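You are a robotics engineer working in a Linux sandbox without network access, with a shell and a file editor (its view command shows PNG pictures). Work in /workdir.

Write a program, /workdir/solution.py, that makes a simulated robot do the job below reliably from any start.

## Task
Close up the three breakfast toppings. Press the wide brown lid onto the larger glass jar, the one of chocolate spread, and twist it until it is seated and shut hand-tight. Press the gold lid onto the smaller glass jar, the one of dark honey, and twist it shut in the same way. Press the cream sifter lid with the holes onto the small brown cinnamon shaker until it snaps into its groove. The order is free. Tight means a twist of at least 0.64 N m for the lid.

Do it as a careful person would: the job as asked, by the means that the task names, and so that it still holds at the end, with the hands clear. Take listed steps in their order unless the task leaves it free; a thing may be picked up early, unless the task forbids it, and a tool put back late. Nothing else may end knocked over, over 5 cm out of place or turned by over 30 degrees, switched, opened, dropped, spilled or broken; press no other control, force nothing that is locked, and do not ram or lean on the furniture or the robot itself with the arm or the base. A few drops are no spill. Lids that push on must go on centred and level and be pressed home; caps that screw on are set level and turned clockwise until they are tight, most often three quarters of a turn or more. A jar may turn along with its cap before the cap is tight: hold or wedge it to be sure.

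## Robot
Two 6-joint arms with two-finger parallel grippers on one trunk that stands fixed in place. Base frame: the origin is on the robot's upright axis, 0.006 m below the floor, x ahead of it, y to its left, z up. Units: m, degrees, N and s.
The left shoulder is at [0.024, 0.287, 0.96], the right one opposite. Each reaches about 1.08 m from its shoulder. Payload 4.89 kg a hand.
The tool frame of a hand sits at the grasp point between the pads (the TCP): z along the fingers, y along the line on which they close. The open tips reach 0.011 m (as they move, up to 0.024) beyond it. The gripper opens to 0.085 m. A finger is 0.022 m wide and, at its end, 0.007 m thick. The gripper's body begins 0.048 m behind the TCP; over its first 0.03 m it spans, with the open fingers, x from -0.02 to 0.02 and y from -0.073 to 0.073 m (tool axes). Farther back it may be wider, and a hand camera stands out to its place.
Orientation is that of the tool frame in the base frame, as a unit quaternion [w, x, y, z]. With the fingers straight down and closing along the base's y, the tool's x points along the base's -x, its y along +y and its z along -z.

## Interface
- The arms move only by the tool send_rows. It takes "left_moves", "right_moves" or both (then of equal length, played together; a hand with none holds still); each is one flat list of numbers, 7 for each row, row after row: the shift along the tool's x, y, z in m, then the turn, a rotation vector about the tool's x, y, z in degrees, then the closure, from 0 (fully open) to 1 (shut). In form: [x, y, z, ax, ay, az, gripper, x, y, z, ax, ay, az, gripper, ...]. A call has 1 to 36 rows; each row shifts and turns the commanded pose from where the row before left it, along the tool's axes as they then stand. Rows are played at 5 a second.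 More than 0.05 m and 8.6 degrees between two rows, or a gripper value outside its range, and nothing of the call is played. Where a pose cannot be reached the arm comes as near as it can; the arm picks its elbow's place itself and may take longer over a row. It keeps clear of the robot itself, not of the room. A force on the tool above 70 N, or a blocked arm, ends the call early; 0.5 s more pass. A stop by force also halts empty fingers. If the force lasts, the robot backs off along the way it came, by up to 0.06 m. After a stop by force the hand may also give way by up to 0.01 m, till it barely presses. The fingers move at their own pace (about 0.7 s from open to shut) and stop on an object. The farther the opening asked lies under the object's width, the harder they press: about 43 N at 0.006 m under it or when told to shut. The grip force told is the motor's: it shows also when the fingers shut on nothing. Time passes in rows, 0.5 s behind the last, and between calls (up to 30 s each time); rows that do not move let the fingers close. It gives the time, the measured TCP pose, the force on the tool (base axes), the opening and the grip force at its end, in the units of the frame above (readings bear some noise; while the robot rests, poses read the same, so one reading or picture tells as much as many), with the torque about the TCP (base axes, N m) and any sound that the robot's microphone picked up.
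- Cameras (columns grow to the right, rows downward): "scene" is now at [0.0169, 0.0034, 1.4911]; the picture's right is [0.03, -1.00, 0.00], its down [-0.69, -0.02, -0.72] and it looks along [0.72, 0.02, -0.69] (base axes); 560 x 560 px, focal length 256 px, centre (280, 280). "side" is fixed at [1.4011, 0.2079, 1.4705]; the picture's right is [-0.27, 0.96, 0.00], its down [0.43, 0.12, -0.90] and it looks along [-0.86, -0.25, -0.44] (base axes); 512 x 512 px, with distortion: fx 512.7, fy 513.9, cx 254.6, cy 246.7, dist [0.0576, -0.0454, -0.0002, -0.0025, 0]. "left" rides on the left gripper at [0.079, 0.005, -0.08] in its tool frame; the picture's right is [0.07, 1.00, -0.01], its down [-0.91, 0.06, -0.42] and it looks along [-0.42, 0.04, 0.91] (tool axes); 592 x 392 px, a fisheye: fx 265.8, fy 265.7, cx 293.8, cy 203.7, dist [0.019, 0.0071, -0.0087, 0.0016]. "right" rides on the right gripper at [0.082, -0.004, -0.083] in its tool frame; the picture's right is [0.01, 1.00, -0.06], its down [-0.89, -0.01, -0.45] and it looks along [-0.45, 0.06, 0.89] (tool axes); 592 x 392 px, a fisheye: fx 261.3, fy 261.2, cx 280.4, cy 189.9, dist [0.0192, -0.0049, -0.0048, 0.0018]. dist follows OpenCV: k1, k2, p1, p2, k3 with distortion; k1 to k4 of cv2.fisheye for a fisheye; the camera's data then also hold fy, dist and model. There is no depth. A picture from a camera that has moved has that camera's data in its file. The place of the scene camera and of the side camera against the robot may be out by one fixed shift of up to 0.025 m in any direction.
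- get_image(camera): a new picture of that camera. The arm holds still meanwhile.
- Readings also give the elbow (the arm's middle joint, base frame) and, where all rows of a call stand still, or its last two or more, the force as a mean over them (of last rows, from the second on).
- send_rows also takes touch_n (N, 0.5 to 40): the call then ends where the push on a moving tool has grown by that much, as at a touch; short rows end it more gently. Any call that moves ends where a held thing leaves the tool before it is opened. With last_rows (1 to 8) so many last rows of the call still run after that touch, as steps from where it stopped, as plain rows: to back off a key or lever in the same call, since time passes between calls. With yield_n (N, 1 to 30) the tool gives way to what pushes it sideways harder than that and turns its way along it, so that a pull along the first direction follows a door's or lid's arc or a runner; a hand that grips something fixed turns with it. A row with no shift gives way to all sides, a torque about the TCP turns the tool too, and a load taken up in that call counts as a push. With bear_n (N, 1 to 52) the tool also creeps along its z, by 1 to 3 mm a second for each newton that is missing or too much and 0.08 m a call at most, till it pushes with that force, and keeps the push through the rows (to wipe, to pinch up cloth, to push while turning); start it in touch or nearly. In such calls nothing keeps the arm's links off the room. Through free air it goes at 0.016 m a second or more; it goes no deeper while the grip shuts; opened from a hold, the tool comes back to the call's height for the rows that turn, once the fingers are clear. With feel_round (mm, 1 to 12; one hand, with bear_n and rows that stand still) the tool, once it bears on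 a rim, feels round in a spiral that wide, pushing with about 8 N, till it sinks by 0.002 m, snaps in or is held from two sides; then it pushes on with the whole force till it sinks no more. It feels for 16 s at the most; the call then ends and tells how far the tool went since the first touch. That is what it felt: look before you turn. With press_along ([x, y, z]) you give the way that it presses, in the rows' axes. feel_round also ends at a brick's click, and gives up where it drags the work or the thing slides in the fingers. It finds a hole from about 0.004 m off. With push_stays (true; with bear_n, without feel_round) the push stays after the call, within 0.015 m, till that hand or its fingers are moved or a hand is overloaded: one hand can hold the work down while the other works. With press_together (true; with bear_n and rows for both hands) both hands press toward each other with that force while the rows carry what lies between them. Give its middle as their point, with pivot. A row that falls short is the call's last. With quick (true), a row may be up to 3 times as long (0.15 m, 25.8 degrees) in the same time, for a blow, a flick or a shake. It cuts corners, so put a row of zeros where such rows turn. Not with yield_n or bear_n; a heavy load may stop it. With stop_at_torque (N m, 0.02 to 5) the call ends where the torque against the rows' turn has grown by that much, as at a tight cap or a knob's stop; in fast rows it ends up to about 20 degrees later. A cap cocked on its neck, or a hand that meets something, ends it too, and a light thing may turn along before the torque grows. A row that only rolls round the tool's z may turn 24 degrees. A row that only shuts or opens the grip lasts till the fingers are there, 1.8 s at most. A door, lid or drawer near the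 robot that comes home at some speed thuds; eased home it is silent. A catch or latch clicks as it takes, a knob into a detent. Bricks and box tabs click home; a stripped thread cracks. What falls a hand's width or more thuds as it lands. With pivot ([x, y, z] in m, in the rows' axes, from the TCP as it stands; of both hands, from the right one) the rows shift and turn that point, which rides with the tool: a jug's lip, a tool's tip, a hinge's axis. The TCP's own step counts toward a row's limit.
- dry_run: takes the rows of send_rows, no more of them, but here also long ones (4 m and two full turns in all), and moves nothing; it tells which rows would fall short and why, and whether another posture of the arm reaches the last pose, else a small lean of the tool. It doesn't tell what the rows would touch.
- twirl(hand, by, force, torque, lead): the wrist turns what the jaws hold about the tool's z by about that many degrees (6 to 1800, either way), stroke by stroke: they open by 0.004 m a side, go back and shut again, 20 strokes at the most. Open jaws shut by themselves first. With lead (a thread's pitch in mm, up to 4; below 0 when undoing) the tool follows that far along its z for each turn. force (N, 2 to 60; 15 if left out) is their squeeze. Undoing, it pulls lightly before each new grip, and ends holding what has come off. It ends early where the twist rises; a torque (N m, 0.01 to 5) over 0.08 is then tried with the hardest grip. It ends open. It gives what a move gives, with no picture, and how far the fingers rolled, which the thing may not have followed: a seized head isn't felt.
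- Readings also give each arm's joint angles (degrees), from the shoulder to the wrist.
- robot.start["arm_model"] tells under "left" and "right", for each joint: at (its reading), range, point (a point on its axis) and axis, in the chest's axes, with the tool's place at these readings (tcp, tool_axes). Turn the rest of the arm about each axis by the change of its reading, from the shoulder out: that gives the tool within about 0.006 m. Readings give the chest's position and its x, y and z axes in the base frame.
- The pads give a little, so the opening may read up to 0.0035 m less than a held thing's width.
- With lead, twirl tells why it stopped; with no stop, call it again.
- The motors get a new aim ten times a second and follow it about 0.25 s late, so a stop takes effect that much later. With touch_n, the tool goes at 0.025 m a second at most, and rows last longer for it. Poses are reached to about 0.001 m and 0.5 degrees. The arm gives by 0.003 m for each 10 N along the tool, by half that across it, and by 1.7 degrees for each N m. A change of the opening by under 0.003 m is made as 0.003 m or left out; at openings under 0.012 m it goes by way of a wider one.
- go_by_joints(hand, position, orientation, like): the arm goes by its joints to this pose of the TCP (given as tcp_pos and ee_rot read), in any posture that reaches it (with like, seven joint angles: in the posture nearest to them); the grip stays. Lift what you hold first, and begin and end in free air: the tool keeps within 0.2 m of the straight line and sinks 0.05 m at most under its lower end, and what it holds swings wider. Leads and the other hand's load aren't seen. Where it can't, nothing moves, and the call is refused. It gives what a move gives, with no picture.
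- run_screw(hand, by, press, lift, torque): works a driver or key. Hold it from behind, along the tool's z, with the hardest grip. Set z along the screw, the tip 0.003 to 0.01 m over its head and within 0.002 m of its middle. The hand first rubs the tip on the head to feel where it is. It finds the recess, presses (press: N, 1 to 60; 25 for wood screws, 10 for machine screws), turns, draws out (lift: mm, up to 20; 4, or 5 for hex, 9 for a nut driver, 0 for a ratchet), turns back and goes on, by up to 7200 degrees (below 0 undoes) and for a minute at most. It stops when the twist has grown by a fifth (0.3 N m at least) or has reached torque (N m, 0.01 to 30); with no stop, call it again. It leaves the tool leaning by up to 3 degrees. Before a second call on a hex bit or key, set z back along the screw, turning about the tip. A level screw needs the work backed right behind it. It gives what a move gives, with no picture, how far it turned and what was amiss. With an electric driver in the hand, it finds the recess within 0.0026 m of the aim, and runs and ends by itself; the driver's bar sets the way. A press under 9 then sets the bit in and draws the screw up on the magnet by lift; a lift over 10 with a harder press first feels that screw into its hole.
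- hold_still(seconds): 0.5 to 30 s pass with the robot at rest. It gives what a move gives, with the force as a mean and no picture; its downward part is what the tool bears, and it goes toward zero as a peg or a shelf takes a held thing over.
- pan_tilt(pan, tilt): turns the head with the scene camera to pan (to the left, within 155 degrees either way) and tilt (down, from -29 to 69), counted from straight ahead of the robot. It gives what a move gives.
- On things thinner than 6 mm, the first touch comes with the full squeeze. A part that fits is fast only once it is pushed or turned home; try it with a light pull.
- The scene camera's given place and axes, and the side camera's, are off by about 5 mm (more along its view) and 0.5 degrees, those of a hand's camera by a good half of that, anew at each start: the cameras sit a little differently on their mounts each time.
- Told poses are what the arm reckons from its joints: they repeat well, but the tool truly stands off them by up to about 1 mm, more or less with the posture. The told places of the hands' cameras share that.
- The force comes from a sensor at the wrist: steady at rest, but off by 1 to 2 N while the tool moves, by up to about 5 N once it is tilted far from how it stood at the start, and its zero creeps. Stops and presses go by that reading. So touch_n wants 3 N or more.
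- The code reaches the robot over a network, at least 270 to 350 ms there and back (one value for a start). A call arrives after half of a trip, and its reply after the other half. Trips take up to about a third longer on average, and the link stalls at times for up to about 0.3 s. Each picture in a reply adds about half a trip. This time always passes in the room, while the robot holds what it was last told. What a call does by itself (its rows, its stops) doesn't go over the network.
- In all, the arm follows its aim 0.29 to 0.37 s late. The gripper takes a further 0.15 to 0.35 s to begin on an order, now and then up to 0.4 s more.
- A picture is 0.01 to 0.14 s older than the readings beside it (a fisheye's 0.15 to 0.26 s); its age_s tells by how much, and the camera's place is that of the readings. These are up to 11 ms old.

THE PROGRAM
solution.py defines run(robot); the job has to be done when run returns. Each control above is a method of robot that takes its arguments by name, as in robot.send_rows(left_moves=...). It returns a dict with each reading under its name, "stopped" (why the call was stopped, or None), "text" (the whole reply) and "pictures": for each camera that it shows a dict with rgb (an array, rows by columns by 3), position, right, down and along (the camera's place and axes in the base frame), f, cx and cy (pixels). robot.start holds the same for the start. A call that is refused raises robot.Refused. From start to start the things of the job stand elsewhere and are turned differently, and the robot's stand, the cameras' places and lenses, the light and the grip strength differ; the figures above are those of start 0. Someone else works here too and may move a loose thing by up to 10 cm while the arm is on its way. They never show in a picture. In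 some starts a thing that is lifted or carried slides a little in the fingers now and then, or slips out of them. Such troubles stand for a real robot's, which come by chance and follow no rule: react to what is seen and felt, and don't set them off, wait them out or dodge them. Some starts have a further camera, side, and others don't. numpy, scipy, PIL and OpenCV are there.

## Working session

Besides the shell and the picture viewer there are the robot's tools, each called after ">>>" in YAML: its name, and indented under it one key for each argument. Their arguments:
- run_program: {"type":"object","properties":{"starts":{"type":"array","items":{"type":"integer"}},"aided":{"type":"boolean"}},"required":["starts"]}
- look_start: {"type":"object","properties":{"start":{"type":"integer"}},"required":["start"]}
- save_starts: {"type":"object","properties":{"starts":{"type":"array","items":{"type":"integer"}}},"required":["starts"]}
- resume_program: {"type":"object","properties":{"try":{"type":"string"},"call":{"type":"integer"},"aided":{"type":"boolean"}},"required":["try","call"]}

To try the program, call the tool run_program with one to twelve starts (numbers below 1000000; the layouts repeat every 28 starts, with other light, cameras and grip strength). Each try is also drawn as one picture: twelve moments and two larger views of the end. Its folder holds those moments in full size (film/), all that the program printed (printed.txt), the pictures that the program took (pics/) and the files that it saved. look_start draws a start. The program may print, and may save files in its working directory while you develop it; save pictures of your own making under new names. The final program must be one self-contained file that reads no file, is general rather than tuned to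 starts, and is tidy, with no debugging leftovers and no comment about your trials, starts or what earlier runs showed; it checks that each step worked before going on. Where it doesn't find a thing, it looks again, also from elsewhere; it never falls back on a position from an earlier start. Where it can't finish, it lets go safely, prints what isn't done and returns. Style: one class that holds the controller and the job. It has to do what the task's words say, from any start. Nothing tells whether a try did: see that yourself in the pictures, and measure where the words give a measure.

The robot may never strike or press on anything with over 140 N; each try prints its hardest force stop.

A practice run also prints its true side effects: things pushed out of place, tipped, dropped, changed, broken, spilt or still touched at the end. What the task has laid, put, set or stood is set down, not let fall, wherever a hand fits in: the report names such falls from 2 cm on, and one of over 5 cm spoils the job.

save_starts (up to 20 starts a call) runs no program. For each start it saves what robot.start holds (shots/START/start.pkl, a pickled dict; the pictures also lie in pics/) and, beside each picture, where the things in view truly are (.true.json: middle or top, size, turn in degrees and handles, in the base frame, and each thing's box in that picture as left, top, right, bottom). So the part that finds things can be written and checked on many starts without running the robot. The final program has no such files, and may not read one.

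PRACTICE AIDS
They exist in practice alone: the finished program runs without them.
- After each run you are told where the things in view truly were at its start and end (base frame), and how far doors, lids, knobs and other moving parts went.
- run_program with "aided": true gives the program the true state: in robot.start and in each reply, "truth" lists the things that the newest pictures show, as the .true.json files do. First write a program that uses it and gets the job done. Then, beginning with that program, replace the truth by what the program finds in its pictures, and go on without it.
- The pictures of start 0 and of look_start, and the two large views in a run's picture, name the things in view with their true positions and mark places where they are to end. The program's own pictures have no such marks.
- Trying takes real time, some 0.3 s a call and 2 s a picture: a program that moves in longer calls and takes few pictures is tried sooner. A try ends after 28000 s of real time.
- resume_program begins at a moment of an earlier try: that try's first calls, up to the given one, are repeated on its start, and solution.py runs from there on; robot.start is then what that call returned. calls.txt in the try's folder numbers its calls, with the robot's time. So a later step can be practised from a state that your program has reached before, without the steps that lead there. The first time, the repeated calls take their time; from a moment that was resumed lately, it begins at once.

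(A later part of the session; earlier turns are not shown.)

```bash
cd /workdir/dev; sed -n 1,420p p4_job.py
```

```text
from p3_find import *  # dev


# ---------------------------------------------------------------- the robot and the job

FIRST_OUTLOOKS = [(0.48, -0.22), (0.58, -0.32), (0.5, -0.42)]
# x, y, height, heading, outward lean: together these views cover the counter from many sides
OUTLOOKS = {
    "left": [(0.52, 0.14, 0.17, 70, 0), (0.48, 0.30, 0.21, 0, 0), (0.49, 0.42, 0.22, -70, 0),
             (0.62, 0.29, 0.20, -80, 0), (0.70, 0.14, 0.19, -150, 20)],
    "right": [(0.52, -0.33, 0.20, 0, 0), (0.60, -0.08, 0.17, -50, 0), (0.76, 0.0, 0.20, 15, 10),
              (0.72, -0.32, 0.17, 70, 0), (0.83, -0.2, 0.19, 135, 15), (0.85, 0.0, 0.19, 165, 35)]}
REST_PLACES = {"left": (0.55, 0.4), "right": (0.52, -0.5)}
LOOKING_FRAMES = {"left": top_frame(70.0), "right": top_frame(-120.0)}
GLARE_HEADING = -128.0
TRAVEL_HEIGHT = 0.16
OVER_HOLDING_HAND = 0.22
MOST_STRETCH = 0.80
MOST_ROLL = 170.0
FINGER_PLAY = 0.014
HALF_STROKE = 32.0
TIGHT_TWIST = 0.95
ATTEMPTS = 3


class Breakfast:
    """Drives both arms and closes the three toppings. A step that fails raises RuntimeError."""

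    def __init__(self, robot):
        self.robot = robot
        self.reading = robot.start
        self.shoulders = {hand: np.add(robot.start["chest position"], robot.start["arm_model"][hand]["point"][0])
                          for hand in HANDS}
        self.closure = dict.fromkeys(HANDS, 0.0)
        self.middle_heading = {"left": -10.0, "right": 15.0}
        self.left_is_sideways = False
        self.mounts = dict.fromkeys(HANDS, np.zeros(6))
        self.level = min(self.position(hand)[2] for hand in HANDS) - 0.24
        self.counter = np.ones(MAP_PLACES.shape[:2], bool)
        self.free = None
        self.clutter = None
        self.eyes = {}
        self.close_views = []
        self.shaker, *self.jars = self.vessels = job_things()
        self.things = [vessel.lid for vessel in self.vessels] + list(self.vessels)
        self.way_out = None
        self.loads = {}
        self.sounds = []

    # ------------------------------------------------------------ readings

    def call(self, control, **arguments):
        self.reading = getattr(self.robot, control)(**arguments)
        self.sounds.append(str(self.reading.get("heard", "")))
        return self.reading["stopped"]

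    def position(self, hand):
        return np.array(self.reading[f"{hand}_tcp_pos"], float)

    def height(self, hand):
        return self.position(hand)[2] - self.level

    def frame(self, hand):
        return Rotation.from_quat(np.roll(self.reading[f"{hand}_ee_rot"], -1)).as_matrix()

    def heading(self, hand):
        return near_angle(swing_and_heading(self.frame(hand))[1], self.middle_heading[hand])

    def gap(self, hand):
        return self.reading[f"{hand}_finger_gap"]

    def moment(self, hand):
        return np.array(self.reading[f"{hand}_moment"], float)

    def twist(self):
        return self.moment("right")[2]

    def heard(self, word):
        return any(word in sound for sound in self.sounds)

    def at(self, place, height):
        """The point at a height over a place of the counter."""
        return np.array([place[0], place[1], self.level + height])

    # ------------------------------------------------------------ moving

    def play(self, hand, steps, **options):
        """Plays steps (shift and turn) with the hand's closure; tells why they were stopped."""
        for first in range(0, len(steps), 36):
            rows = [float(value) for step in steps[first:first + 36] for value in (*step, self.closure[hand])]
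            stopped = self.call("send_rows", **{f"{hand}_moves": rows}, **options)
            if stopped:
                return stopped
        return None

    def stay(self, hand, rows, **options):
        return self.play(hand, np.zeros((rows, 6)), **options)

    def nudge(self, hand, *shifts, **options):
        """Plays small shifts that are given in the base's axes."""
        return self.play(hand, [np.r_[shift @ self.frame(hand), 0.0, 0.0, 0.0] for shift in shifts], **options)

    def roll(self, angles, **options):
        """Turns the right hand clockwise about its fingers, by an angle in each row."""
        return self.play("right", [[0.0, 0.0, 0.0, 0.0, 0.0, angle] for angle in angles], **options)

    def steps_through(self, hand, positions, frame, pace):
        """Steps through positions; the frame is reached at the first, within the wrist's range."""
        def unfolded(position, axes):
            swing, heading = swing_and_heading(axes)
            return np.r_[position, swing, near_angle(heading, self.middle_heading[hand])]

        axes = self.frame(hand)
        pose = unfolded(self.position(hand), axes)
        steps = []
        for goal in [unfolded(position, axes if frame is None else frame) for position in positions]:
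            change = goal - pose
            count = int(np.ceil(max(np.linalg.norm(change[:3]) / pace,
                                    (np.linalg.norm(change[3:6]) + abs(change[6])) / 8.4, 1)))
            for _ in range(count):
                pose = pose + change / count
                following = turned(pose[3:6]) @ top_frame(pose[6])
                steps.append(np.r_[axes.T @ change[:3] / count, turn_between(axes, following)])
                axes = following
        return steps

    def move(self, hand, *positions, frame=None, pace=0.04):
        """Moves through free air and checks that the hand got there."""
        stopped = self.play(hand, self.steps_through(hand, positions, frame, pace) + [np.zeros(6)])
        if stopped or np.linalg.norm(self.position(hand) - positions[-1]) > 0.01:
            raise RuntimeError(f"the {hand} hand fell short: {stopped or 'out of reach'}")

    def feel(self, hand, position, frame=None, pace=0.005, force=5.0):
        """Moves slowly and tells whether the hand touched something on the way."""
        return bool(self.play(hand, self.steps_through(hand, [position], frame, pace), touch_n=force))

    def rise(self, hand, height, pace=0.03):
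        if self.height(hand) < height - 0.005:
            self.move(hand, self.at(self.position(hand), height), pace=pace)

    def travel(self, hand, position, frame):
        """Goes to a high pose, over the things on the counter."""
        self.rise(hand, min(TRAVEL_HEIGHT, position[2] - self.level))
        self.move(hand, position, frame=frame)

    def rest(self, hand):
        """Takes a hand out of the other's way."""
        if hand == "right":
            self.travel(hand, self.at(REST_PLACES[hand], 0.24), top_frame(np.clip(self.heading(hand), 0, 135)))
        else:
            frame = side_frame(5.0) if self.left_is_sideways else top_frame(np.clip(self.heading(hand), -90, 0))
            self.travel(hand, self.at(REST_PLACES[hand], 0.3), frame)

    def open(self, hand, gap=FULL_GAP):
        self.closure[hand] = max(0.0, 1.0 - gap / FULL_GAP)
        self.stay(hand, 1)

    def shut(self, hand, thing):
        """Grips a thing and checks its width."""
        self.closure[hand] = 1.0
        self.stay(hand, 2)
        if abs(self.gap(hand) - thing.width) > 0.006:
            width = self.gap(hand)
            self.open(hand)
            raise RuntimeError(f"the fingers shut to {width:.3f} m on the {thing.name}")

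    def turn_left_sideways(self):
        """Brings the left arm into the posture that holds a jar from the side."""
        if not self.left_is_sideways:
            self.rest("right")
            self.travel("left", self.at((0.5, 0.25), 0.3), top_frame(0.0))
            quaternion = np.roll(Rotation.from_matrix(side_frame(-30.0)).as_quat(), 1)
            self.call("go_by_joints", hand="left", position=self.at((0.57, 0.25), 0.3).tolist(),
                      orientation=quaternion.tolist(), like=[0, 0, 0, 90, -15, -60, -15])
            self.left_is_sideways, self.middle_heading["left"] = True, 135.0
            self.rest("left")

    # ------------------------------------------------------------ reach and room

    def arm_plane(self, hand, positions, frame):
        """The heading of the arm's plane, and the wrist's distance and height in it."""
        wrist = positions - 0.242 * frame[:, 2] - self.shoulders[hand]
        distance = np.maximum(np.hypot(wrist[..., 0], wrist[..., 1]), 0.14)
        aside = np.arcsin(0.134 / distance) * np.sign(self.shoulders[hand][1])
        return np.degrees(np.arctan2(wrist[..., 1], wrist[..., 0]) + aside), distance * np.cos(aside), wrist[..., 2]

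    def reaches(self, hand, positions, frame, most=MOST_STRETCH):
        """Whether the arm reaches poses with its elbow still bent and its wrist within range."""
        heading, distance, height = self.arm_plane(hand, positions, frame)
        slope = np.arctan2(frame[2, 2], toward(heading) @ frame[:, 2])
        sideways = hand == "left" and self.left_is_sideways
        link = -0.1 if sideways else 0.1
        stretch = np.hypot(distance + link * np.sin(slope), height - link * np.cos(slope))
        roll = near_angle(swing_and_heading(frame)[1], self.middle_heading[hand]) - heading
        return (stretch > 0.22) & (stretch < most) & (sideways | (np.abs(roll) < MOST_ROLL))

    def last_heading(self, position, frame):
        """The farthest that the right wrist turns anticlockwise near a pose."""
        return float(self.arm_plane("right", position, frame)[0]) + MOST_ROLL

    def standing(self, *but):
        """The job's things that are known to stand on the counter, but for some."""
        but += tuple(load.lid for load in self.loads.values())
        return [thing for thing in self.things
                if thing.place is not None and not any(thing is other for other in but)]

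    def room_field(self, *ignored, slack=0.0):
        """The distance from the clutter, shrunk by a slack, and from the job's things but the ignored."""
        field = self.clutter + slack
        for thing in self.standing(*ignored):
            aside = np.linalg.norm(MAP_PLACES - thing.place, axis=-1, keepdims=True) - thing.radius
            over = MAP_Z - thing.base - thing.looks.circles[:, 1].max()
            inside = np.maximum(aside, over).clip(max=0)
            field = np.minimum(field, np.hypot(aside.clip(0), over.clip(0)) + inside)
        return field

    def jar_frames(self, place):
        """The frames, slanted where the arm needs it, in which the right hand gets over a jar."""
        options = itertools.product((35.0, 45.0, 20.0, 0.0, 55.0), (160.0, 145.0, 175.0, 125.0))
        frames = [top_frame(heading, lean) for lean, heading in options]
        return [frame for frame in frames if self.reaches("right", self.at(place, TRAVEL_HEIGHT), frame)]

    # ------------------------------------------------------------ looking

    def view_of(self, hand, picture):
        view = make_view(hand, picture, self.position(hand), self.frame(hand), self.gap(hand))
        correct_view(view, self.mounts[hand])
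        return view

    def picture(self, hand):
        reply = self.robot.get_image(camera=hand)
        self.sounds.append(str(reply.get("heard", "")))
        return self.view_of(hand, reply["pictures"][hand])

    def look(self, hand):
        view = self.picture(hand)
        add_tint(view, self.level)
        return view

    def look_round(self, hand, higher=0.0):
        """Views of the hand's side of the counter."""
        views = []
        for x, y, height, heading, lean in OUTLOOKS[hand]:
            position = self.at((x, y), height + higher)
            self.travel(hand, position, top_frame(heading, lean, heading_of(position - self.shoulders[hand])))
            views.append(self.look(hand))
        return views

    def camera_over(self, hand, place, height, frame):
        """The TCP position that puts the camera straight over a place."""
        return self.at(place - (frame @ self.eyes[hand])[:2], height)

    def unclaimed(self, thing, near=(0.0, 0.0), within=np.inf):
        """The cells of the map near a place where no other thing of the job stands."""
        cells = self.counter & (np.linalg.norm(MAP_PLACES - near, axis=-1) < within)
        for other in self.standing(thing):
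            cells &= np.linalg.norm(MAP_PLACES - other.place, axis=-1) > 0.05
        return cells

    def sightings(self, thing, view, near, base):
        """The outlines in a view that fit a thing whose foot is at some height near a place."""
        cells = self.unclaimed(thing, near, 0.14) if base == 0 else np.linalg.norm(MAP_PLACES - near, axis=-1) < 0.04
        guesses = candidates(thing.looks, [view], self.level + base, cells)
        if any(np.linalg.norm(guess - near) < 0.03 for guess in guesses):
            guesses.append(near)
        fits = [fit_outline(thing.looks, view, self.at(guess, base)) for guess in guesses]
        return [fit for fit in fits if fit.support > 0.45 and abs(fit.grow) < 0.003]

    def spot(self, thing, view, near):
        """The place at which a view shows a thing standing near a place, or None."""
        fits = self.sightings(thing, view, near, thing.base)
        fits.sort(key=lambda fit: 3.0 * np.linalg.norm(fit.foot[:2] - near) - fit.support)
        return fits[0].foot[:2] if fits else None

    def confirm(self, hand, thing, within):
        """Takes another look at a thing from where the hand is, to see that it is still there."""
        before, seen = thing.place, self.spot(thing, self.look(hand), thing.place)
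        if seen is not None:
            thing.place = seen
        if seen is None or np.linalg.norm(seen - before) > within:
            raise RuntimeError(f"the {thing.name} is no longer where it was")

    def close_look(self, hand, thing, guess):
        """Follows a guess till the camera stands straight over the thing; gives its place or None."""
        wished = [] if any(thing is jar for jar in self.jars) else [LOOKING_FRAMES[hand]]
        for _ in range(3):
            outward = heading_of(guess - self.shoulders[hand][:2])
            frames = self.jar_frames(guess) if hand == "right" else [top_frame(-150.0, 25.0, outward)]
            poses = [(position, frame) for frame in wished + frames
                     for position in (self.camera_over(hand, guess, TRAVEL_HEIGHT, frame),
                                      self.at(guess, TRAVEL_HEIGHT))
                     if self.reaches(hand, position, frame, 0.81)]
            if not poses:
                return None
            self.travel(hand, *poses[0])
            view = self.look(hand)
            place = self.spot(thing, view, guess)
            if place is not None and np.linalg.norm(place - guess) < 0.008:
                self.close_views.append(view)
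                return place
            if place is None:
                nearby = self.unclaimed(thing, guess, 0.14)
                place = next(iter(candidates(thing.looks, [view], self.level, nearby)), guess)
                if np.linalg.norm(place - guess) < 0.015:
                    return None
            guess = place
        return None

    def guesses(self, thing, views):
        """Where a thing may stand: on the counter, with bare counter round it."""
        return candidates(thing.looks, views, self.level, self.unclaimed(thing) * island_weights(views, self.level))

    def find(self, hand, thing, views=None):
        """Measures where a thing stands now; where it isn't as expected, looks round for it."""
        def trials():
            if thing.place is not None:
                yield thing.place
            if views:
                yield from self.guesses(thing, views)
            yield from self.guesses(thing, self.look_round(hand, 0.02))

        for guess in trials():
            place = self.close_look(hand, thing, guess)
            if place is not None:
                thing.place = place
                return
        raise RuntimeError(f"the {thing.name} is not to be seen")

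    def touch_counter(self, hand, free):
        """The counter's height as the fingertips feel it on a bare spot."""
        room = np.minimum(ndimage.distance_transform_edt(free, MAP_CELL), 0.09)
        points = np.dstack([MAP_PLACES, np.full(free.shape, self.level + TRAVEL_HEIGHT)])
        merit = room * self.reaches(hand, points, top_frame(0.0), 0.72)
        merit -= 0.02 * np.linalg.norm(points - self.position(hand), axis=-1)
        place = MAP_PLACES[np.unravel_index(merit.argmax(), merit.shape)]
        field = self.room_field()
        frame = top_frame(max(range(165, -30, -15),
                              key=lambda heading: min(hand_room(field, np.r_[place, 0.011], top_frame(heading)), 0.04)))
        self.travel(hand, self.at(place, TRAVEL_HEIGHT), frame)
        self.move(hand, self.at(place, 0.03), frame=frame, pace=0.03)
        if not self.feel(hand, self.at(place, -0.005), frame, pace=0.0015, force=4.0):
            raise RuntimeError("the counter is not where the cameras put it")
        level = self.position(hand)[2] - tip_reach(FULL_GAP)
        self.rise(hand, TRAVEL_HEIGHT)
        return level

    def survey(self):
        """Calibrates the hand cameras, measures the counter and maps what stands on it."""
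        views = []
        for place in FIRST_OUTLOOKS:
            self.move("right", np.r_[place, self.robot.start["right_tcp_pos"][2]], frame=top_frame(0.0))
            views.append(self.picture("right"))
        self.level = rough_counter_height(views)
        self.rest("right")
        views = self.look_round("left")
        self.rest("left")
        views += self.look_round("right")
        self.adopt_calibration(views, touched=False)
        weights = island_weights(views, self.level)
        for thing in self.things:
            thing.place = next(iter(candidates(thing.looks, views, self.level, self.unclaimed(thing) * weights)), None)
            if thing.looks.glass:
                self.find("right", thing, views)
        known = [(thing.place, thing.radius) for thing in self.standing()]
        self.counter, self.free, heights = clutter_map(views + self.close_views, self.level, known)
        self.clutter = distance_field(heights)
        self.level = self.touch_counter("right", self.free & (self.room_field()[..., 0] > 0))
        self.adopt_calibration(views, touched=True)

    def adopt_calibration(self, views, touched):
        mounts, level, misfit = calibrate(views, self.level, touched)
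        if misfit > 0.001:
            raise RuntimeError("the hand cameras do not agree on the counter")
        self.mounts, self.level = mounts, level
        self.eyes = {view.camera: view.tool.T @ (view.position - view.tcp) for view in views}

    # ------------------------------------------------------------ handling lids

    def plan_lid(self, hand, vessel):
        """The frame and height for taking a lid to its vessel by a short and low way, clear of things."""
        lid = vessel.lid
        with_vessel, without = self.room_field(lid), self.room_field(lid, vessel)
        solid = self.room_field(lid, vessel if lid.base else None, slack=0.02)
        low, gap = vessel.height + lid.grip + 0.013, min(lid.width + FINGER_PLAY, FULL_GAP)
        grip, seat = np.r_[lid.place, lid.base + lid.grip], np.r_[vessel.place, vessel.height - lid.overlap + lid.grip]
        plans = []
        for heading in range(-160, 171, 10):
            frame = top_frame(heading)
            beside = self.camera_over(hand, vessel.place, low, frame)[:2]
            way = np.c_[np.r_[np.linspace(lid.place, beside, 12), np.linspace(beside, vessel.place, 6)], np.zeros(18)]
            reached = self.reaches(hand, way + (self.level + TRAVEL_HEIGHT) * UP, frame).all()
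            if reached and hand_room(solid, grip, frame, gap) > 0.004:
                passing = np.minimum(hand_room(without, way + low * UP, frame, lid.width),
                                     look_up(without, way + vessel.height * UP) - lid.radius)
                rooms = np.array([hand_room(with_vessel, grip, frame, gap), hand_room(without, seat, frame, gap),
                                  passing.min(), look_up(with_vessel, way[:12]).min() - 0.01])
                cost = (0.025 - rooms).clip(0) @ [15.0, 8.0, 2.0, 4.0] + 100.0 * max(0.0, 0.008 - rooms[0])
                cost += np.linalg.norm(beside - lid.place) + 0.4 * closeness(heading, GLARE_HEADING)
                cost += 0.05 * closeness(heading, np.array(lid.tried)).sum()
                clear = passing.min() > min(0.01, passing[-1] - 0.003)
                plans.append((cost, heading, low if clear else TRAVEL_HEIGHT))
        if not plans:
            raise RuntimeError(f"there is no room to take the {lid.name} to its place")
        _, heading, height = min(plans)
        lid.tried.append(heading)
        return top_frame(heading), height

    def pick_lid(self, hand, lid, frame):
        """Grips a lid and measures how it sits in the fingers."""
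        self.closure[hand] = max(0.0, 1.0 - (lid.width + FINGER_PLAY) / FULL_GAP)
        self.travel(hand, self.at(lid.place, max(TRAVEL_HEIGHT, lid.base + 0.07)), frame)
        for within, height in ((0.012, lid.height + 0.035), (0.005, lid.grip)):
            self.confirm(hand, lid, within)
            if self.feel(hand, self.at(lid.place, lid.base + height), frame):
                raise RuntimeError(f"the hand met something beside the {lid.name}")
        before = self.position(hand)
        self.shut(hand, lid)
        view = self.look(hand)
        fit = fit_outline(lid.looks, view, self.at(view.tcp, lid.base))
        foot = view.tool.T @ (fit.foot - view.tcp)
```

```bash
cd /workdir/dev; sed -n 420,800p p4_job.py
```

```text
        foot = view.tool.T @ (fit.foot - view.tcp)
        print("|picked", lid.name[:3], round(self.heading(hand)), round(fit.support, 2), end=" ")  # dbg
        if fit.support < 0.35 or np.linalg.norm(foot[:2]) > 0.004 or np.linalg.norm(view.tcp - before) > 0.003:
            raise RuntimeError(f"the {lid.name} sits badly in the fingers")
        self.loads[hand] = SimpleNamespace(lid=lid, view=view, gripped=fit.foot, foot=foot)

    def check_load(self, hand):
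        """Measures how far the lid has slid along the fingers, and checks that it is still level."""
        load = self.loads[hand]
        view, top = load.view, load.gripped + load.lid.height * UP
        border = project(view, outline(load.lid.looks, load.gripped, view.position, 0.001))
        shifts = picture_slide(view, self.picture(hand), border)
        if np.abs(shifts).max() > 1: print("|slid", *shifts, end=" ")  # dbg
        if np.ptp(shifts) > 4 or self.gap(hand) < load.lid.width - 0.006:
            raise RuntimeError(f"the {load.lid.name} has turned in the fingers")
        rise = 0.001 * np.mean(shifts) / (project(view, top + 0.001 * UP) - project(view, top))[1]
        load.foot = view.tool.T @ (load.gripped + rise * UP - view.tcp)

    def depth(self, hand, vessel):
        """How far the held lid reaches under its vessel's rim."""
        return vessel.height - self.height(hand) - (self.frame(hand) @ self.loads[hand].foot)[2]

    def lid_lies_on(self, hand, vessel):
        """Whether a lid that was taken before has come to lie on its vessel; if so, measures where."""
        lid = vessel.lid
        lid.base = 0.0
        if vessel.lid_on or not lid.tried or vessel.place is None:
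            return False
        frame = top_frame(lid.tried[-1])
        self.travel(hand, self.camera_over(hand, vessel.place, TRAVEL_HEIGHT, frame), frame)
        view = self.look(hand)
        fits = [fit for depth in (0.0, 0.8 * lid.overlap)
                for fit in self.sightings(lid, view, vessel.place, vessel.height - depth)]
        if fits:
            foot = min(fits, key=lambda fit: abs(fit.grow)).foot
            lid.place, lid.base = foot[:2], foot[2] - self.level
            print("|lies on", np.round(foot, 4), end=" ")  # dbg
        return bool(fits)

    def set_lid_on(self, hand, vessel):
        """Fetches a vessel's lid and lowers it, level and centred, over the rim."""
        lid = vessel.lid
        if not lid.base:
            self.find(hand, lid)
        frame, height = self.plan_lid(hand, vessel)
        self.pick_lid(hand, lid, frame)
        frame = self.loads[hand].view.tool
        self.move(hand, self.at(lid.place, height), self.camera_over(hand, vessel.place, height, frame), pace=0.02)
        if self.gap(hand) < lid.width - 0.006:
            raise RuntimeError(f"the {lid.name} has left the fingers")
        self.confirm(hand, vessel, 0.015)
        over_rim = self.at(vessel.place, vessel.height + 0.011) - frame @ self.loads[hand].foot
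        self.move(hand, self.at(over_rim, height), over_rim, frame=frame, pace=0.02)
        self.check_load(hand)
        self.sounds.clear()
        if not self.nudge(hand, *[-0.0015 * UP] * 26, touch_n=4.0):
            raise RuntimeError(f"the {vessel.name} is not under the lid")
        self.check_load(hand)
        print("|d", round(self.depth(hand, vessel) * 1000, 1), end=" ")  # dbg
        if self.depth(hand, vessel) < 0.45 * lid.overlap:
            self.tap_in(hand, vessel)

    def tap_in(self, hand, vessel):
        """Taps a lid that sits on the rim and steps toward the contact, till it drops over the rim."""
        rim, step = self.height(hand), np.zeros(3)
        for _ in range(14):
            self.nudge(hand, (rim + 0.002 - self.height(hand) + 0.003 * step.any()) * UP, 0 * UP, step, 0 * UP)
            unloaded = self.moment(hand)
            self.nudge(hand, *[(rim - 0.003 - self.height(hand)) / 3 * UP] * 3, 0 * UP, 0 * UP)
            step = np.cross(UP, self.moment(hand) - unloaded)
            print("t", end="")  # dbg
            if self.height(hand) < rim - 0.0018 or self.heard("snap"):
                return
            rim = max(rim, self.height(hand))
            step *= 0.0008 / (np.linalg.norm(step) + 1e-9)
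        raise RuntimeError(f"the {vessel.lid.name} does not go over the rim")

    def ease_off(self, hand):
        """Takes the push off the tool."""
        self.stay(hand, 5, bear_n=1.0)

    def leave_lid(self, hand, vessel):
        """Lets go of a lid that sits on its vessel, which from now on looks like that lid."""
        lid = self.loads.pop(hand).lid
        lid.place, vessel.lid_on = None, True
        vessel.looks = looks(lid.looks.circles + [0.0, vessel.height - lid.overlap], lid.looks.tints)
        self.open(hand, self.gap(hand) + FINGER_PLAY)
        self.rise(hand, TRAVEL_HEIGHT)
        self.closure[hand] = 0.0
        self.look(hand)  # dbg

    def put_down(self, hand):
        """Sets what a hand has picked up down where it came from."""
        load = self.loads.pop(hand, None)
        if load and self.gap(hand) > 0.001:
            home = load.view.tcp
            if np.linalg.norm((self.position(hand) - home)[:2]) > 0.01:
                self.travel(hand, self.at(home, self.height(hand) + load.lid.overlap + 0.01), load.view.tool)
                self.move(hand, home + 0.025 * UP, pace=0.02)
            self.feel(hand, home - 0.005 * UP, pace=0.002, force=4.0)

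    # ------------------------------------------------------------ the shaker

    def close_shaker(self, shaker):
        """Presses the sifter lid onto the shaker till it snaps."""
        self.rest("right")
        if not self.lid_lies_on("left", shaker):
            self.find("left", shaker)
        self.set_lid_on("left", shaker)
        for force in (25.0, 40.0, 52.0):
            if not self.heard("snap"):
                self.stay("left", 6, bear_n=force)
                print("|f", force, end=" ")  # dbg
        if not self.heard("snap"):
            self.nudge("left", *[-0.001 * UP] * 3)
        self.ease_off("left")
        print("|end depth", round(self.depth("left", shaker) * 1000, 1), end=" ")  # dbg
        if not self.heard("snap"):
            del self.loads["left"]
            raise RuntimeError("the sifter lid did not snap in")
        shaker.shut = True
        self.leave_lid("left", shaker)

    # ------------------------------------------------------------ the jars

    def find_jars(self):
        """Measures anew where the jars and their loose lids stand."""
        for thing in [jar.lid for jar in self.jars if not jar.lid_on] + self.jars:
            self.find("right", thing)

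    def holding_costs(self, jar, spots, field):
        """For each spot, the cost and the left hand's heading of the best way to work on a jar there."""
        headings = np.arange(-85.0, -10.0, 10.0)
        costs = []
        for heading in headings:
            side, top = side_frame(heading), top_frame(heading + 180.0)
            grips = spots + jar.grip * UP
            rooms = [hand_room(field, grips - back * side[:, 2], side) for back in (0.0, 0.035, 0.07)]
            rooms += [hand_room(field, spots + (jar.height + 0.004) * UP, top_frame(heading + 180.0 + turn))
                      for turn in (-HALF_STROKE, 0.0, HALF_STROKE)]
            room = np.min(rooms, axis=0)
            lifted = spots + self.level * UP
            possible = ((room > 0.012) & self.reaches("left", lifted + jar.grip * UP, side, 0.808)
                        & self.reaches("right", lifted + TRAVEL_HEIGHT * UP, top)
                        & self.reaches("right", lifted + OVER_HOLDING_HAND * UP - 0.082 * top[:, 0], top, 0.81))
            cost = 4.0 * (0.025 - room).clip(0) + 0.0003 * abs(heading + 45.0)
            costs.append(np.where(possible, cost, np.inf))
        return np.min(costs, axis=0), headings[np.argmin(costs, axis=0)]

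    def carrying_costs(self, jar, spots, field, frame):
        """The cost of carrying a jar low over the counter from the middle spot to each other one."""
        grips = spots + jar.top_grip * UP
        floor = np.minimum(field[..., 0], ndimage.distance_transform_edt(self.free, MAP_CELL) + 0.01)
        room = np.minimum(look_up(floor, spots) - jar.radius, hand_room(field, grips, frame))
        middle = (len(spots) // 2,) * 2
        passable = ((room > min(0.012, room[middle] - 0.002))
                    & self.reaches("right", spots + (self.level + TRAVEL_HEIGHT) * UP, frame, 0.805))
        costs = way_costs(np.where(passable, 0.01 + (0.03 - room).clip(0), np.inf), middle)
        return costs, 10.0 * max(0.0, 0.02 - hand_room(field, grips[middle], frame))

    def spots_round(self, jar):
        offsets = np.arange(-42, 43) * 0.01
        return level_grid(*(jar.place[:, None] + offsets), 0.0)

    def crowding_costs(self, jar):
        """For each spot round a jar, the cost of standing it there, near lids that are still to be taken."""
        spots = self.spots_round(jar)[..., :2]
        costs = np.zeros(spots.shape[:2])
        for lid in self.standing(*self.vessels):
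            distances = np.linalg.norm(spots - lid.place, axis=-1)
            costs += np.where(distances > 0.1, 6.0 * (0.135 - distances).clip(0), np.inf)
        return costs

    def plan_carry(self, jar, goal_costs, *ignored):
        """The cheapest carry of a jar to one of the spots round it, each with its own cost, or None."""
        spots, field = self.spots_round(jar), self.room_field(jar, *ignored)
        plans = []
        for frame in self.jar_frames(jar.place):
            costs, gripping = self.carrying_costs(jar, spots, field, frame)
            totals = costs + goal_costs + gripping + 0.004 * len(plans)
            goal = np.unravel_index(totals.argmin(), totals.shape)
            if np.isfinite(totals[goal]):
                way = [spots[cell][:2].astype(float) for cell in cheapest_way(costs, goal)]
                plans.append(SimpleNamespace(cost=totals[goal], frame=frame, goal=goal, way=way))
        return min(plans, key=lambda plan: plan.cost, default=None)

    def plan_work(self, jar, *ignored):
        """The carry to a spot where both hands can work on a jar, with the left hand's heading, or None."""
        costs, headings = self.holding_costs(jar, self.spots_round(jar), self.room_field(jar, jar.lid, *ignored))
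        middle = (len(costs) // 2,) * 2
        if np.isfinite(costs[middle]):
            return SimpleNamespace(cost=0.0, way=[jar.place], heading=headings[middle])
        plan = self.plan_carry(jar, 2.0 * ndimage.maximum_filter(costs, 3) + self.crowding_costs(jar), *ignored)
        if plan:
            plan.heading = headings[plan.goal]
        return plan

    def plan_parking(self, other, jar):
        """The carry that takes the other jar out of the way of the work on a jar, or None."""
        work = self.plan_work(jar, other)
        if not work or other.place is None:
            return None
        needed = work.way + [work.way[-1] - back * toward(work.heading)[:2] for back in (0.06, 0.12, 0.18)]
        distances = np.linalg.norm(self.spots_round(other)[..., None, :2] - np.array(needed), axis=-1).min(-1)
        costs = np.where(distances > 0.11, 5.0 * (0.145 - distances).clip(0), np.inf)
        return self.plan_carry(other, costs + self.crowding_costs(other))

    def carry_jar(self, jar, plan):
        """Carries a jar, gripped from above, just clear of the counter."""
        frame, held, grip = plan.frame, jar, jar.top_grip
        print("|carry", jar.name[:3], len(plan.way), end=" ")  # dbg
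        if jar.shut:
            held = jar.lid
            grip = jar.height - held.overlap - tip_reach(held.width) * frame[2, 2] + 0.011 * frame[2, 0]
        self.travel("right", self.at(jar.place, TRAVEL_HEIGHT), frame)
        self.confirm("right", jar, 0.008)
        self.move("right", self.at(jar.place, jar.height + 0.036), frame=frame)
        if self.feel("right", self.at(jar.place, grip), frame, force=4.0):
            raise RuntimeError(f"the fingers met the top of the {jar.name}")
        self.shut("right", held)
        self.look("right")  # dbg
        if jar.home is None:
            jar.home = jar.place
        try:
            self.move("right", self.at(jar.place, grip + 0.006), pace=0.003)
            self.move("right", *[self.at(place, grip + 0.006) for place in plan.way[1:]], frame=frame, pace=0.015)
            self.look("right")  # dbg
        finally:
            jar.place = self.position("right")[:2]
            self.feel("right", self.at(jar.place, grip - 0.001), pace=0.0015, force=3.0)
            self.open("right")
            self.rise("right", TRAVEL_HEIGHT, pace=0.015)
        self.confirm("right", jar, 0.008)

    def bring_to_work(self, jar):
        """Sees to it that both hands can work on a jar, and chooses the left hand's heading."""
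        other = next(each for each in self.jars if each is not jar)
        plan = self.plan_work(jar)
        parking = None if plan else self.plan_parking(other, jar)
        if parking and len(parking.way) > 1:
            self.carry_jar(other, parking)
            plan = self.plan_work(jar)
        if not plan:
            raise RuntimeError(f"there is no room to hold the {jar.name}")
        if len(plan.way) > 1:
            self.carry_jar(jar, plan)
        jar.heading = plan.heading

    def put_back(self, jar):
        """Carries a jar back to where it stood."""
        if jar.home is None:
            return
        self.find_jars()
        misses = np.linalg.norm(self.spots_round(jar)[..., :2] - jar.home, axis=-1)
        plan = self.plan_carry(jar, np.where(misses < 0.035, 10.0 * misses, np.inf))
        if not plan:
            raise RuntimeError(f"the way back is barred for the {jar.name}")
        if len(plan.way) > 1:
            self.carry_jar(jar, plan)
        jar.home = None

    def hold_jar(self, jar):
        """Grips a jar from the side with the left hand while the right camera watches it."""
        side, top = side_frame(jar.heading), top_frame(jar.heading + 180.0)

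        def grip(back):
            return self.at(jar.place, jar.grip) - back * side[:, 2]

        self.rest("right")
        self.travel("left", self.at(grip(0.07), 0.19), side)
        self.move("left", self.at(grip(0.07), 0.14), frame=side)
        if self.feel("left", grip(0.07), side):
            raise RuntimeError(f"the left hand met something beside the {jar.name}")
        self.move("right", self.camera_over("right", jar.place, OVER_HOLDING_HAND, top), frame=top)
        self.confirm("right", jar, 0.01)
        self.way_out = grip(0.07)
        self.move("left", grip(0.055), frame=side)
        if self.feel("left", grip(0.003), side):
            raise RuntimeError(f"the left hand met the {jar.name} too early")
        self.shut("left", jar)
        self.confirm("right", jar, 0.01)

    def release_jar(self):
        self.open("left")
        if self.way_out is not None:
            self.move("left", self.way_out, pace=0.015)
            self.way_out = None

    def tighten(self, jar):
        """Presses on the held jar's lid and turns it clockwise, stroke by stroke, till it is tight."""
        lid, middle = jar.lid, jar.heading + 180.0
        centre = self.at(jar.place, jar.height - lid.overlap + lid.grip + 0.002)
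        first, last = min(middle + HALF_STROKE, self.last_heading(centre, top_frame(0.0))), middle - HALF_STROKE
        self.move("right", self.at(jar.place, 0.2) * 0.7 + 0.3 * self.position("right"), centre + 0.035 * UP,
                  frame=top_frame(middle), pace=0.025)
        if self.feel("right", centre, top_frame(middle)):
            raise RuntimeError(f"the fingers met the top of the {lid.name}")
        snug = False
        for _ in range(20):
            self.move("right", centre, frame=top_frame(first))
            zero = self.twist()
            self.shut("right", lid)
            if not snug:
                count = int((first - last) / (6.0 if jar.turn + first - last < 240.0 else 2.0)) + 1
                snug = bool(self.roll([0.0, 0.0] + [(first - last) / count] * count, bear_n=12.0, stop_at_torque=0.35))
            while snug and self.heading("right") > last and self.twist() - zero < TIGHT_TWIST:
                self.roll([1.5])
            jar.turn += first - self.heading("right")
            twist = self.twist() - zero
            if twist > 0.2: print("|%.0f:%.2f" % (jar.turn, twist), end=" ")  # dbg
            self.play("right", [[0, 0, -0.001, 0, 0, -twist]] * 2)
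            self.open("right", lid.width + FINGER_PLAY)
            if twist >= TIGHT_TWIST:
                jar.shut = True
                self.look("right")  # dbg
                self.look("left")  # dbg
                return
        raise RuntimeError(f"the {lid.name} does not get tight")

    def close_jar(self, jar):
        """Presses a jar's lid on and twists it tight."""
        self.turn_left_sideways()
        if not self.lid_lies_on("right", jar):
            self.find_jars()
            self.bring_to_work(jar)
        if not jar.lid_on:
            self.set_lid_on("right", jar)
            self.stay("right", 8, bear_n=12.0)
            self.ease_off("right")
            self.check_load("right")
            print("|pressed", round(self.depth("right", jar) * 1000, 1), end=" ")  # dbg
            if self.depth("right", jar) < 0.5 * jar.lid.overlap:
                raise RuntimeError(f"the {jar.lid.name} did not go onto the neck")
            self.leave_lid("right", jar)
            self.confirm("right", jar, 0.01)
        self.hold_jar(jar)
        self.tighten(jar)
        self.let_go()

    def let_go(self):
        """Sets down what the hands hold and takes them clear."""
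        steps = [(self.put_down, "right"), (self.open, "right"), (self.rise, "right", TRAVEL_HEIGHT),
                 (self.put_down, "left"), (self.release_jar,), (self.rest, "right"), (self.rest, "left")]
        for step, *arguments in steps:
            try:
                step(*arguments)
            except (RuntimeError, self.robot.Refused) as trouble:
                print(f"While letting go: {trouble}.")

    def attempt(self, step, *arguments):
        """Tells whether a step worked; if not, the hands are taken clear."""
        try:
            step(*arguments)
        except (RuntimeError, self.robot.Refused) as trouble:
            print(f"Setback: {trouble}.")
            self.let_go()
            return False
        return True

    def work_through(self, step, vessels):
        """Takes a step with each vessel, and comes back once to those with which it kept failing."""
        for _ in range(2):
            vessels = [vessel for vessel in vessels if not any(self.attempt(step, vessel) for _ in range(ATTEMPTS))]

    def run(self):
        if any(self.attempt(self.survey) for _ in range(2)):
            self.work_through(self.close_shaker, [self.shaker])
            self.work_through(self.close_jar, self.jars)
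            self.work_through(self.put_back, self.jars[::-1])
            self.let_go()
        for vessel in self.vessels:
            if not vessel.shut:
                print(f"Not done: the {vessel.name} is not shut.")
            if vessel.home is not None:
                print(f"Not done: the {vessel.name} is not back in its place.")


def run(robot):
    Breakfast(robot).run()
```

```bash
cd /workdir/dev; cat p1_cam.py p2_map.py
```

```text
"""Closes the chocolate-spread jar, the honey jar and the cinnamon shaker.

The hand cameras are calibrated on the speckled counter, which also gives the counter's height
and a map of what stands on it. Each jar is held from the side by the left hand while the right
hand sets its lid on and twists it tight. The sifter lid is pressed on until it snaps.
Lengths are in metres and angles in degrees.
"""
import itertools
from types import SimpleNamespace

import cv2
import numpy as np
from scipy import ndimage
from scipy.optimize import least_squares, minimize
from scipy.spatial.transform import Rotation

HANDS = ("left", "right")
UP = np.array([0.0, 0.0, 1.0])
FULL_GAP = 0.085


# ---------------------------------------------------------------- geometry

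def turned(vector):
    """Rotation matrix of a rotation vector."""
    return Rotation.from_rotvec(np.asarray(vector, float), degrees=True).as_matrix()


def turn_between(first, second):
    """Rotation vector, in the first frame's axes, that leads to the second frame."""
    return Rotation.from_matrix(first.T @ second).as_rotvec(degrees=True)


def toward(heading):
    """Level unit vector of a heading."""
    angle = np.radians(heading)
    return np.stack([np.cos(angle), np.sin(angle), np.zeros_like(angle)], -1)


def heading_of(vector):
    return float(np.degrees(np.arctan2(vector[1], vector[0])))


def near_angle(angle, middle):
    """The same direction, within half a turn of a middle."""
    return middle + (angle - middle + 180.0) % 360.0 - 180.0


def closeness(heading, other):
    """From 1 for the same heading down to 0 for one that differs by 55 degrees or more."""
    return np.clip(1.0 - np.abs(near_angle(heading - other, 0.0)) / 55.0, 0.0, 1.0)


def top_frame(heading, lean=0.0, lean_heading=None):
    """Fingers down, with the camera behind the hand and looking toward the heading.

    The fingers may lean toward a second heading, or else toward the camera's side.
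    """
    swing = turned(lean * toward((heading + 180.0 if lean_heading is None else lean_heading) - 90.0))
    return swing @ np.column_stack([-toward(heading), toward(heading + 90.0), -UP])


def side_frame(heading):
    """Fingers nearly level toward the heading, with the camera on top."""
    return top_frame(heading + 180.0, 75.0)


def swing_and_heading(frame):
    """Splits a frame into the fingers' lean, as a rotation vector, and a top frame's heading."""
    axis = np.cross(-UP, frame[:, 2])
    sine = np.linalg.norm(axis) + 1e-12
    swing = axis / sine * np.degrees(np.arctan2(sine, -frame[2, 2]))
    return swing, heading_of(-(turned(-swing) @ frame)[:, 0])


def box_points(xs, ys, zs, spacing):
    """Points that fill a box."""
    lines = [np.linspace(a, b, int(np.ceil(abs(b - a) / spacing)) + 1) for a, b in (xs, ys, zs)]
    return np.stack(np.meshgrid(*lines, indexing="ij"), -1).reshape(-1, 3)


def tip_reach(gap):
    """How far the fingertips reach beyond the TCP at an opening."""
    return float(np.interp(gap, [0.0, 0.045, 0.06, 0.07, 0.0765, 0.085],
                           [0.024, 0.0225, 0.0198, 0.017, 0.0146, 0.011]))


def gripper_boxes(gap):
    """The gripper as boxes in the tool frame: palm, then pad and links of each finger."""
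    half, tip = gap / 2, tip_reach(gap)
    boxes = [((-0.02, 0.02), (-0.042, 0.042), (-0.09, -0.046))]
    for side in (-1, 1):
        boxes += [((-0.011, 0.011), (side * half, side * (half + 0.013)), (tip - 0.038, tip)),
                  ((-0.018, 0.018), (side * half, side * (half + 0.03)), (-0.09, tip - 0.04)),
                  ((-0.019, 0.019), (side * (half - 0.012), side * half), (-0.09, tip - 0.05))]
    return boxes


def level_grid(xs, ys, z):
    """Points of a level grid; rows follow x and columns y."""
    x, y = np.meshgrid(xs, ys, indexing="ij")
    return np.stack([x, y, np.full_like(x, z)], -1).astype(np.float32)


# ---------------------------------------------------------------- cameras

def lens_curve(view, angle):
    square = angle * angle
    k = view.dist
    return angle * (1 + square * (k[0] + square * (k[1] + square * (k[2] + square * k[3]))))


def project(view, points):
    """Pixels at which a view shows points of the base frame."""
    kind = points.dtype
    local = (points - view.position.astype(kind)) @ view.axes.astype(kind)
    off = np.hypot(local[..., 0], local[..., 1]) + 1e-9
    angle = np.minimum(np.arctan2(off, local[..., 2]), 1.45)
    bent = lens_curve(view, angle)
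    return view.centre.astype(kind) + view.focal.astype(kind) * local[..., :2] * (bent / off)[..., None]


def rays(view, pixels):
    """Unit rays of pixels, in the camera's own axes."""
    flat = (pixels - view.centre) / view.focal
    bent = np.linalg.norm(flat, axis=-1, keepdims=True) + 1e-9
    angle = np.arctan(bent)
    for _ in range(8):
        angle += bent - lens_curve(view, angle)
    return np.concatenate([flat / bent * np.sin(angle), np.cos(angle)], -1)


def sample(image, pixels):
    """Values of an image at pixels that come as a two-dimensional array."""
    return cv2.remap(image, pixels.astype(np.float32), None, cv2.INTER_LINEAR)


def make_view(camera, picture, tcp, tool, gap):
    """A hand camera's picture with its data and the hand's pose and opening."""
    view = SimpleNamespace(
        camera=camera, rgb=np.asarray(picture["rgb"], np.float32), tcp=tcp, tool=tool, gap=gap,
        told_position=np.array(picture["position"], float),
        told_axes=np.column_stack([picture["right"], picture["down"], picture["along"]]),
        focal=np.array([picture["f"], picture.get("fy", picture["f"])], float),
        centre=np.array([picture["cx"], picture["cy"]], float),
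        dist=[float(k) for k in picture["dist"]])
    correct_view(view, np.zeros(6))
    return view


def corrected_pose(view, mount):
    """The camera's place and axes with the shift and turn of its mount applied."""
    return view.told_position + view.told_axes @ mount[:3], view.told_axes @ turned(mount[3:])


def correct_view(view, mount):
    """Applies a mount's correction and masks the pixels that don't show the room."""
    view.position, view.axes = corrected_pose(view, mount)
    rows, columns = np.indices(view.rgb.shape[:2])
    seen = (np.hypot(columns - view.centre[0], rows - view.centre[1]) <= 1.09 * view.focal[0]).astype(np.uint8)
    for box in gripper_boxes(view.gap):
        corners = project(view, view.tcp + box_points(*box, 0.02) @ view.tool.T)
        cv2.fillConvexPoly(seen, cv2.convexHull(corners.round().astype(np.int32)), 0)
    margin = 5 if mount.any() else 21
    view.seen = cv2.erode(seen, np.ones((margin, margin), np.uint8), borderValue=0).astype(np.float32)


def blur(image, sigma):
    return cv2.GaussianBlur(image, (0, 0), sigma)


def speckle(view, grid, fine, coarse):
    """The counter's pattern on a level grid as a view shows it, and where it shows it."""
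    pixels = project(view, grid)
    shade = np.log(sample(view.rgb.mean(2), pixels) + 25.0)
    distance = np.linalg.norm(grid - view.position.astype(np.float32), axis=-1)
    steep = view.position[2] - grid[..., 2] > 0.4 * distance
    return blur(shade, fine) - blur(shade, coarse), (sample(view.seen, pixels) > 0.99) & steep


def rough_counter_height(views):
    """The level at which the views agree best on what they show."""
    lowest = min(view.position[2] for view in views)
    levels = np.arange(lowest - 0.65, lowest - 0.15, 0.002)
    scores = []
    for level in levels:
        grid = level_grid(np.arange(0.42, 0.9, 0.003), np.arange(-0.65, 0.05, 0.003), level)
        patterns = [speckle(view, grid, 1.2, 5.0) for view in views]
        signs = [np.tanh(pattern / 0.05) * ndimage.binary_erosion(shown, iterations=4)
                 for pattern, shown in patterns]
        scores.append(sum((a * b).sum() for a, b in itertools.combinations(signs, 2)))
    return float(levels[np.argmax(scores)])


def match_counter(views, level, search):
    """Spots of the counter that two views both show, as (view, view, rays, rays)."""
    cell, half = 0.00125, 12
    grid = level_grid(np.arange(0.33, 1.05, cell), np.arange(-0.62, 0.62, cell), level)
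    patterns = [speckle(view, grid, 0.9, 5.0) for view in views]
    reach = half + search
    inside = [ndimage.minimum_filter(shown, 2 * reach + 1, mode="constant") for _, shown in patterns]
    matches = []
    for i, j in itertools.combinations(range(len(views)), 2):
        pairs = []
        for row, column in np.argwhere((inside[i] & inside[j])[::20, ::20]) * 20:
            patch = patterns[i][0][row - half:row + half + 1, column - half:column + half + 1]
            field = patterns[j][0][row - reach:row + reach + 1, column - reach:column + reach + 1]
            fit = cv2.matchTemplate(field, patch, cv2.TM_CCOEFF_NORMED)
            _, best, _, (c, r) = cv2.minMaxLoc(fit)
            if best > 0.8 and 0 < r < 2 * search and 0 < c < 2 * search:
                shift = [r - search + peak_offset(*fit[r - 1:r + 2, c]),
                         c - search + peak_offset(*fit[r, c - 1:c + 2]), 0.0]
                pairs.append((grid[row, column], grid[row, column] + cell * np.array(shift)))
        if len(pairs) >= 6:
            pairs = np.array(pairs, float)
            matches.append((i, j, rays(views[i], project(views[i], pairs[:, 0])),
                            rays(views[j], project(views[j], pairs[:, 1]))))
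    return matches


def peak_offset(before, peak, after):
    """Where a parabola through three neighbouring values peaks, in steps from the middle one."""
    return 0.5 * (before - after) / np.minimum(before - 2 * peak + after, -1e-9)


def calibrate(views, level, touched=False):
    """Fits both camera mounts and the counter's height; also gives the median misfit."""
    def misfits(values):
        poses = []
        for view, play in zip(views, values[13:].reshape(-1, 3)):
            first = 6 * HANDS.index(view.camera)
            position, axes = corrected_pose(view, values[first:first + 6] * scale)
            poses.append((position + 0.001 * play, axes))

        def on_counter(index, directions):
            position, axes = poses[index]
            lines = directions @ axes.T
            return position[:2] + lines[:, :2] * (0.001 * values[12] - position[2]) / lines[:, 2:]

        errors = [(on_counter(i, a) - on_counter(j, b)).ravel() / 0.0004 for i, j, a, b in matches]
        return np.concatenate(errors)

    def cost(values):
        errors = misfits(values)
        return np.concatenate([np.sign(errors) * np.sqrt(np.log1p(errors ** 2)),
                               values[:12], [(values[12] - told) * 100.0 * touched], values[13:] * 8.0])

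    scale = np.array([0.001] * 3 + [0.1] * 3)
    told = 1000 * level
    values = np.concatenate([np.zeros(12), [told], np.zeros(3 * len(views))])
    for search in (5,) if touched else (18, 5):
        matches = match_counter(views, level, search)
        if not matches:
            return None, level, np.inf
        values = least_squares(cost, values, max_nfev=30).x
        level = 0.001 * values[12]
        mounts = {hand: values[6 * i:6 * i + 6] * scale for i, hand in enumerate(HANDS)}
        for view in views:
            correct_view(view, mounts[view.camera])
    return mounts, level, 0.0004 * float(np.median(np.abs(misfits(values))))
from p1_cam import *  # dev


# ---------------------------------------------------------------- what stands on the counter

MAP_CELL = 0.005
MAP_X = np.arange(0.3, 1.1, MAP_CELL)
MAP_Y = np.arange(-0.65, 0.65, MAP_CELL)
MAP_Z = np.arange(0.0, 0.25, MAP_CELL)
MAP_PLACES = level_grid(MAP_X, MAP_Y, 0.0)[..., :2]
MAP_TOP = 0.16


def bare_counter(views, level):
    """For each view, the cells of the counter whose pattern another view confirms."""
    cell = 0.00125
    xs, ys = np.arange(0.3, 1.2, cell), np.arange(-0.7, 0.7, cell)
    grid = level_grid(xs, ys, level)
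    patterns = [speckle(view, grid, 1.1, 2.2) for view in views]
    signs = [np.tanh(pattern / 0.015) for pattern, _ in patterns]
    powers = [blur(sign ** 2, 3.5) for sign in signs]
    masks = np.zeros((len(views),) + grid.shape[:2], np.uint8)
    for i, j in itertools.combinations(range(len(views)), 2):
        if np.linalg.norm((views[i].position - views[j].position)[:2]) > 0.1:
            likeness = 2 * blur(signs[i] * signs[j], 3.5) / (powers[i] + powers[j] + 0.2)
            agree = ((likeness > 0.55) & patterns[i][1] & patterns[j][1]).astype(np.uint8)
            masks[[i, j]] |= cv2.morphologyEx(agree, cv2.MORPH_OPEN, round_kernel(8))
    patches, _ = ndimage.label(masks.any(0))
    counter = (np.bincount(patches.ravel())[patches] * cell ** 2 > 0.004) & (patches > 0)
    return masks * counter, np.array([xs[0], ys[0]]), cell


def round_kernel(radius):
    return cv2.getStructuringElement(cv2.MORPH_ELLIPSE, (2 * radius + 1, 2 * radius + 1))


def island_weights(views, level):
    """How much each cell of the map looks like the middle of a small thing on the counter."""
    masks, corner, cell = bare_counter(views, level)
    bare = sample(masks.max(0), ((MAP_PLACES - corner) / cell)[..., ::-1]).astype(np.float32)
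    around, within = (cv2.filter2D(bare, -1, ring_kernel(*ring)) for ring in ((0.05, 0.09), (0.0, 0.02)))
    return np.clip(0.3 + 2.0 * around, 0.0, 1.0) * (1.0 - 0.7 * within)


def ring_kernel(inner, outer):
    """Takes the mean over a ring of map cells."""
    offsets = np.arange(-20, 21) * MAP_CELL
    distance = np.hypot(offsets[:, None], offsets)
    ring = (distance >= inner) & (distance <= outer)
    return (ring / ring.sum()).astype(np.float32)


def front_edge(free):
    """The x of the counter's straight front edge in each column of the map."""
    ys, xs = MAP_Y[free.any(0)], MAP_X[free.argmax(0)[free.any(0)]]
    lines = [np.polyfit(ys[[i, j]], xs[[i, j]], 1) for i, j in itertools.combinations(range(0, len(ys), 8), 2)]
    return np.polyval(max(lines, key=lambda line: (np.abs(np.polyval(line, ys) - xs) < 0.006).sum()), MAP_Y)


def clutter_map(views, level, known):
    """Maps the counter, where it is free, and an upper bound of the heights of what stands on it.

    Space is free where bare counter shows through it. The known things, given as
    (place, radius), are left out.
    """
    masks, corner, cell = bare_counter(views, level)
    free = sample(masks.max(0), ((MAP_PLACES - corner) / cell)[..., ::-1])
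    inland = MAP_X[:, None] > front_edge(free) + 0.02
    for place, radius in known:
        free[np.linalg.norm(MAP_PLACES - place, axis=-1) < radius + 0.015] = 1
    free = cv2.morphologyEx(free, cv2.MORPH_CLOSE, round_kernel(1)) * inland
    solid = (1 - free) * inland
    overhang = cv2.dilate(solid, round_kernel(3))
    heights = np.zeros(free.shape, np.float32)
    for height in np.arange(0.0, MAP_TOP, MAP_CELL):
        solid = cv2.dilate(solid, round_kernel(1)) & overhang
        for view, mask in zip(views, masks):
            above = view.position[2] - level
            if above > height + 0.03:
                ends = view.position[:2] + (MAP_PLACES - view.position[:2]) * above / (above - height)
                solid[sample(mask, ((ends - corner) / cell)[..., ::-1]) > 0] = 0
        solid = cv2.morphologyEx(solid, cv2.MORPH_OPEN, round_kernel(1 if height < 0.025 else 3))
        heights[solid > 0] = height + MAP_CELL
    return inland, free > 0, heights


def look_up(table, points):
    """Values of a flat or a spatial map at points, whose heights count from the counter."""
    corner = np.array([MAP_X[0], MAP_Y[0], 0.0])[:table.ndim]
    cells = np.rint((points[..., :table.ndim] - corner) / MAP_CELL).astype(int)
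    return table[tuple(np.moveaxis(np.clip(cells, 0, np.array(table.shape) - 1), -1, 0))]


def distance_field(heights):
    """The distance from the mapped things for each cell over the counter; below zero inside them."""
    air = MAP_Z >= heights[..., None]
    return ndimage.distance_transform_edt(air, MAP_CELL) - ndimage.distance_transform_edt(~air, MAP_CELL)


def hand_body(gap):
    """Balls that stand for a hand with its camera and wrist: centres in the tool frame, radii."""
    camera = ((0.06, 0.1), (-0.02, 0.02), (-0.115, -0.075))
    corners = np.concatenate([box_points(*box, 0.022) for box in gripper_boxes(gap) + [camera]])
    wrist = np.outer(np.arange(0.11, 0.29, 0.02), -UP)
    return np.concatenate([corners, wrist]), np.repeat([0.0, 0.042], [len(corners), len(wrist)])


def hand_room(field, positions, frame, gap=FULL_GAP):
    """How far a hand keeps from the things, for TCP positions counted from the counter."""
    centres, radii = hand_body(gap)
    return (look_up(field, positions[..., None, :] + centres @ frame.T) - radii).min(-1)


def way_costs(toll, start):
    """The least cost of a way from a cell to each cell of a grid, given each cell's toll."""
    costs = np.full(toll.shape, np.inf)
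    costs[start] = 0.0
    for _ in range(2 * len(toll)):
        padded = np.pad(costs, 1, constant_values=np.inf)
        for i, j in itertools.product(range(3), repeat=2):
            if (i, j) != (1, 1):
                before = padded[i:i + toll.shape[0], j:j + toll.shape[1]]
                costs = np.minimum(costs, before + np.hypot(i - 1, j - 1) * toll)
    return costs


def cheapest_way(costs, goal):
    """The cells of the cheapest way to a goal."""
    padded = np.pad(costs, 1, constant_values=np.inf)
    way = [goal]
    while costs[way[-1]] > 0:
        i, j = way[-1]
        step = np.unravel_index(padded[i:i + 3, j:j + 3].argmin(), (3, 3))
        way.append((i + step[0] - 1, j + step[1] - 1))
    return way[::-1]
```

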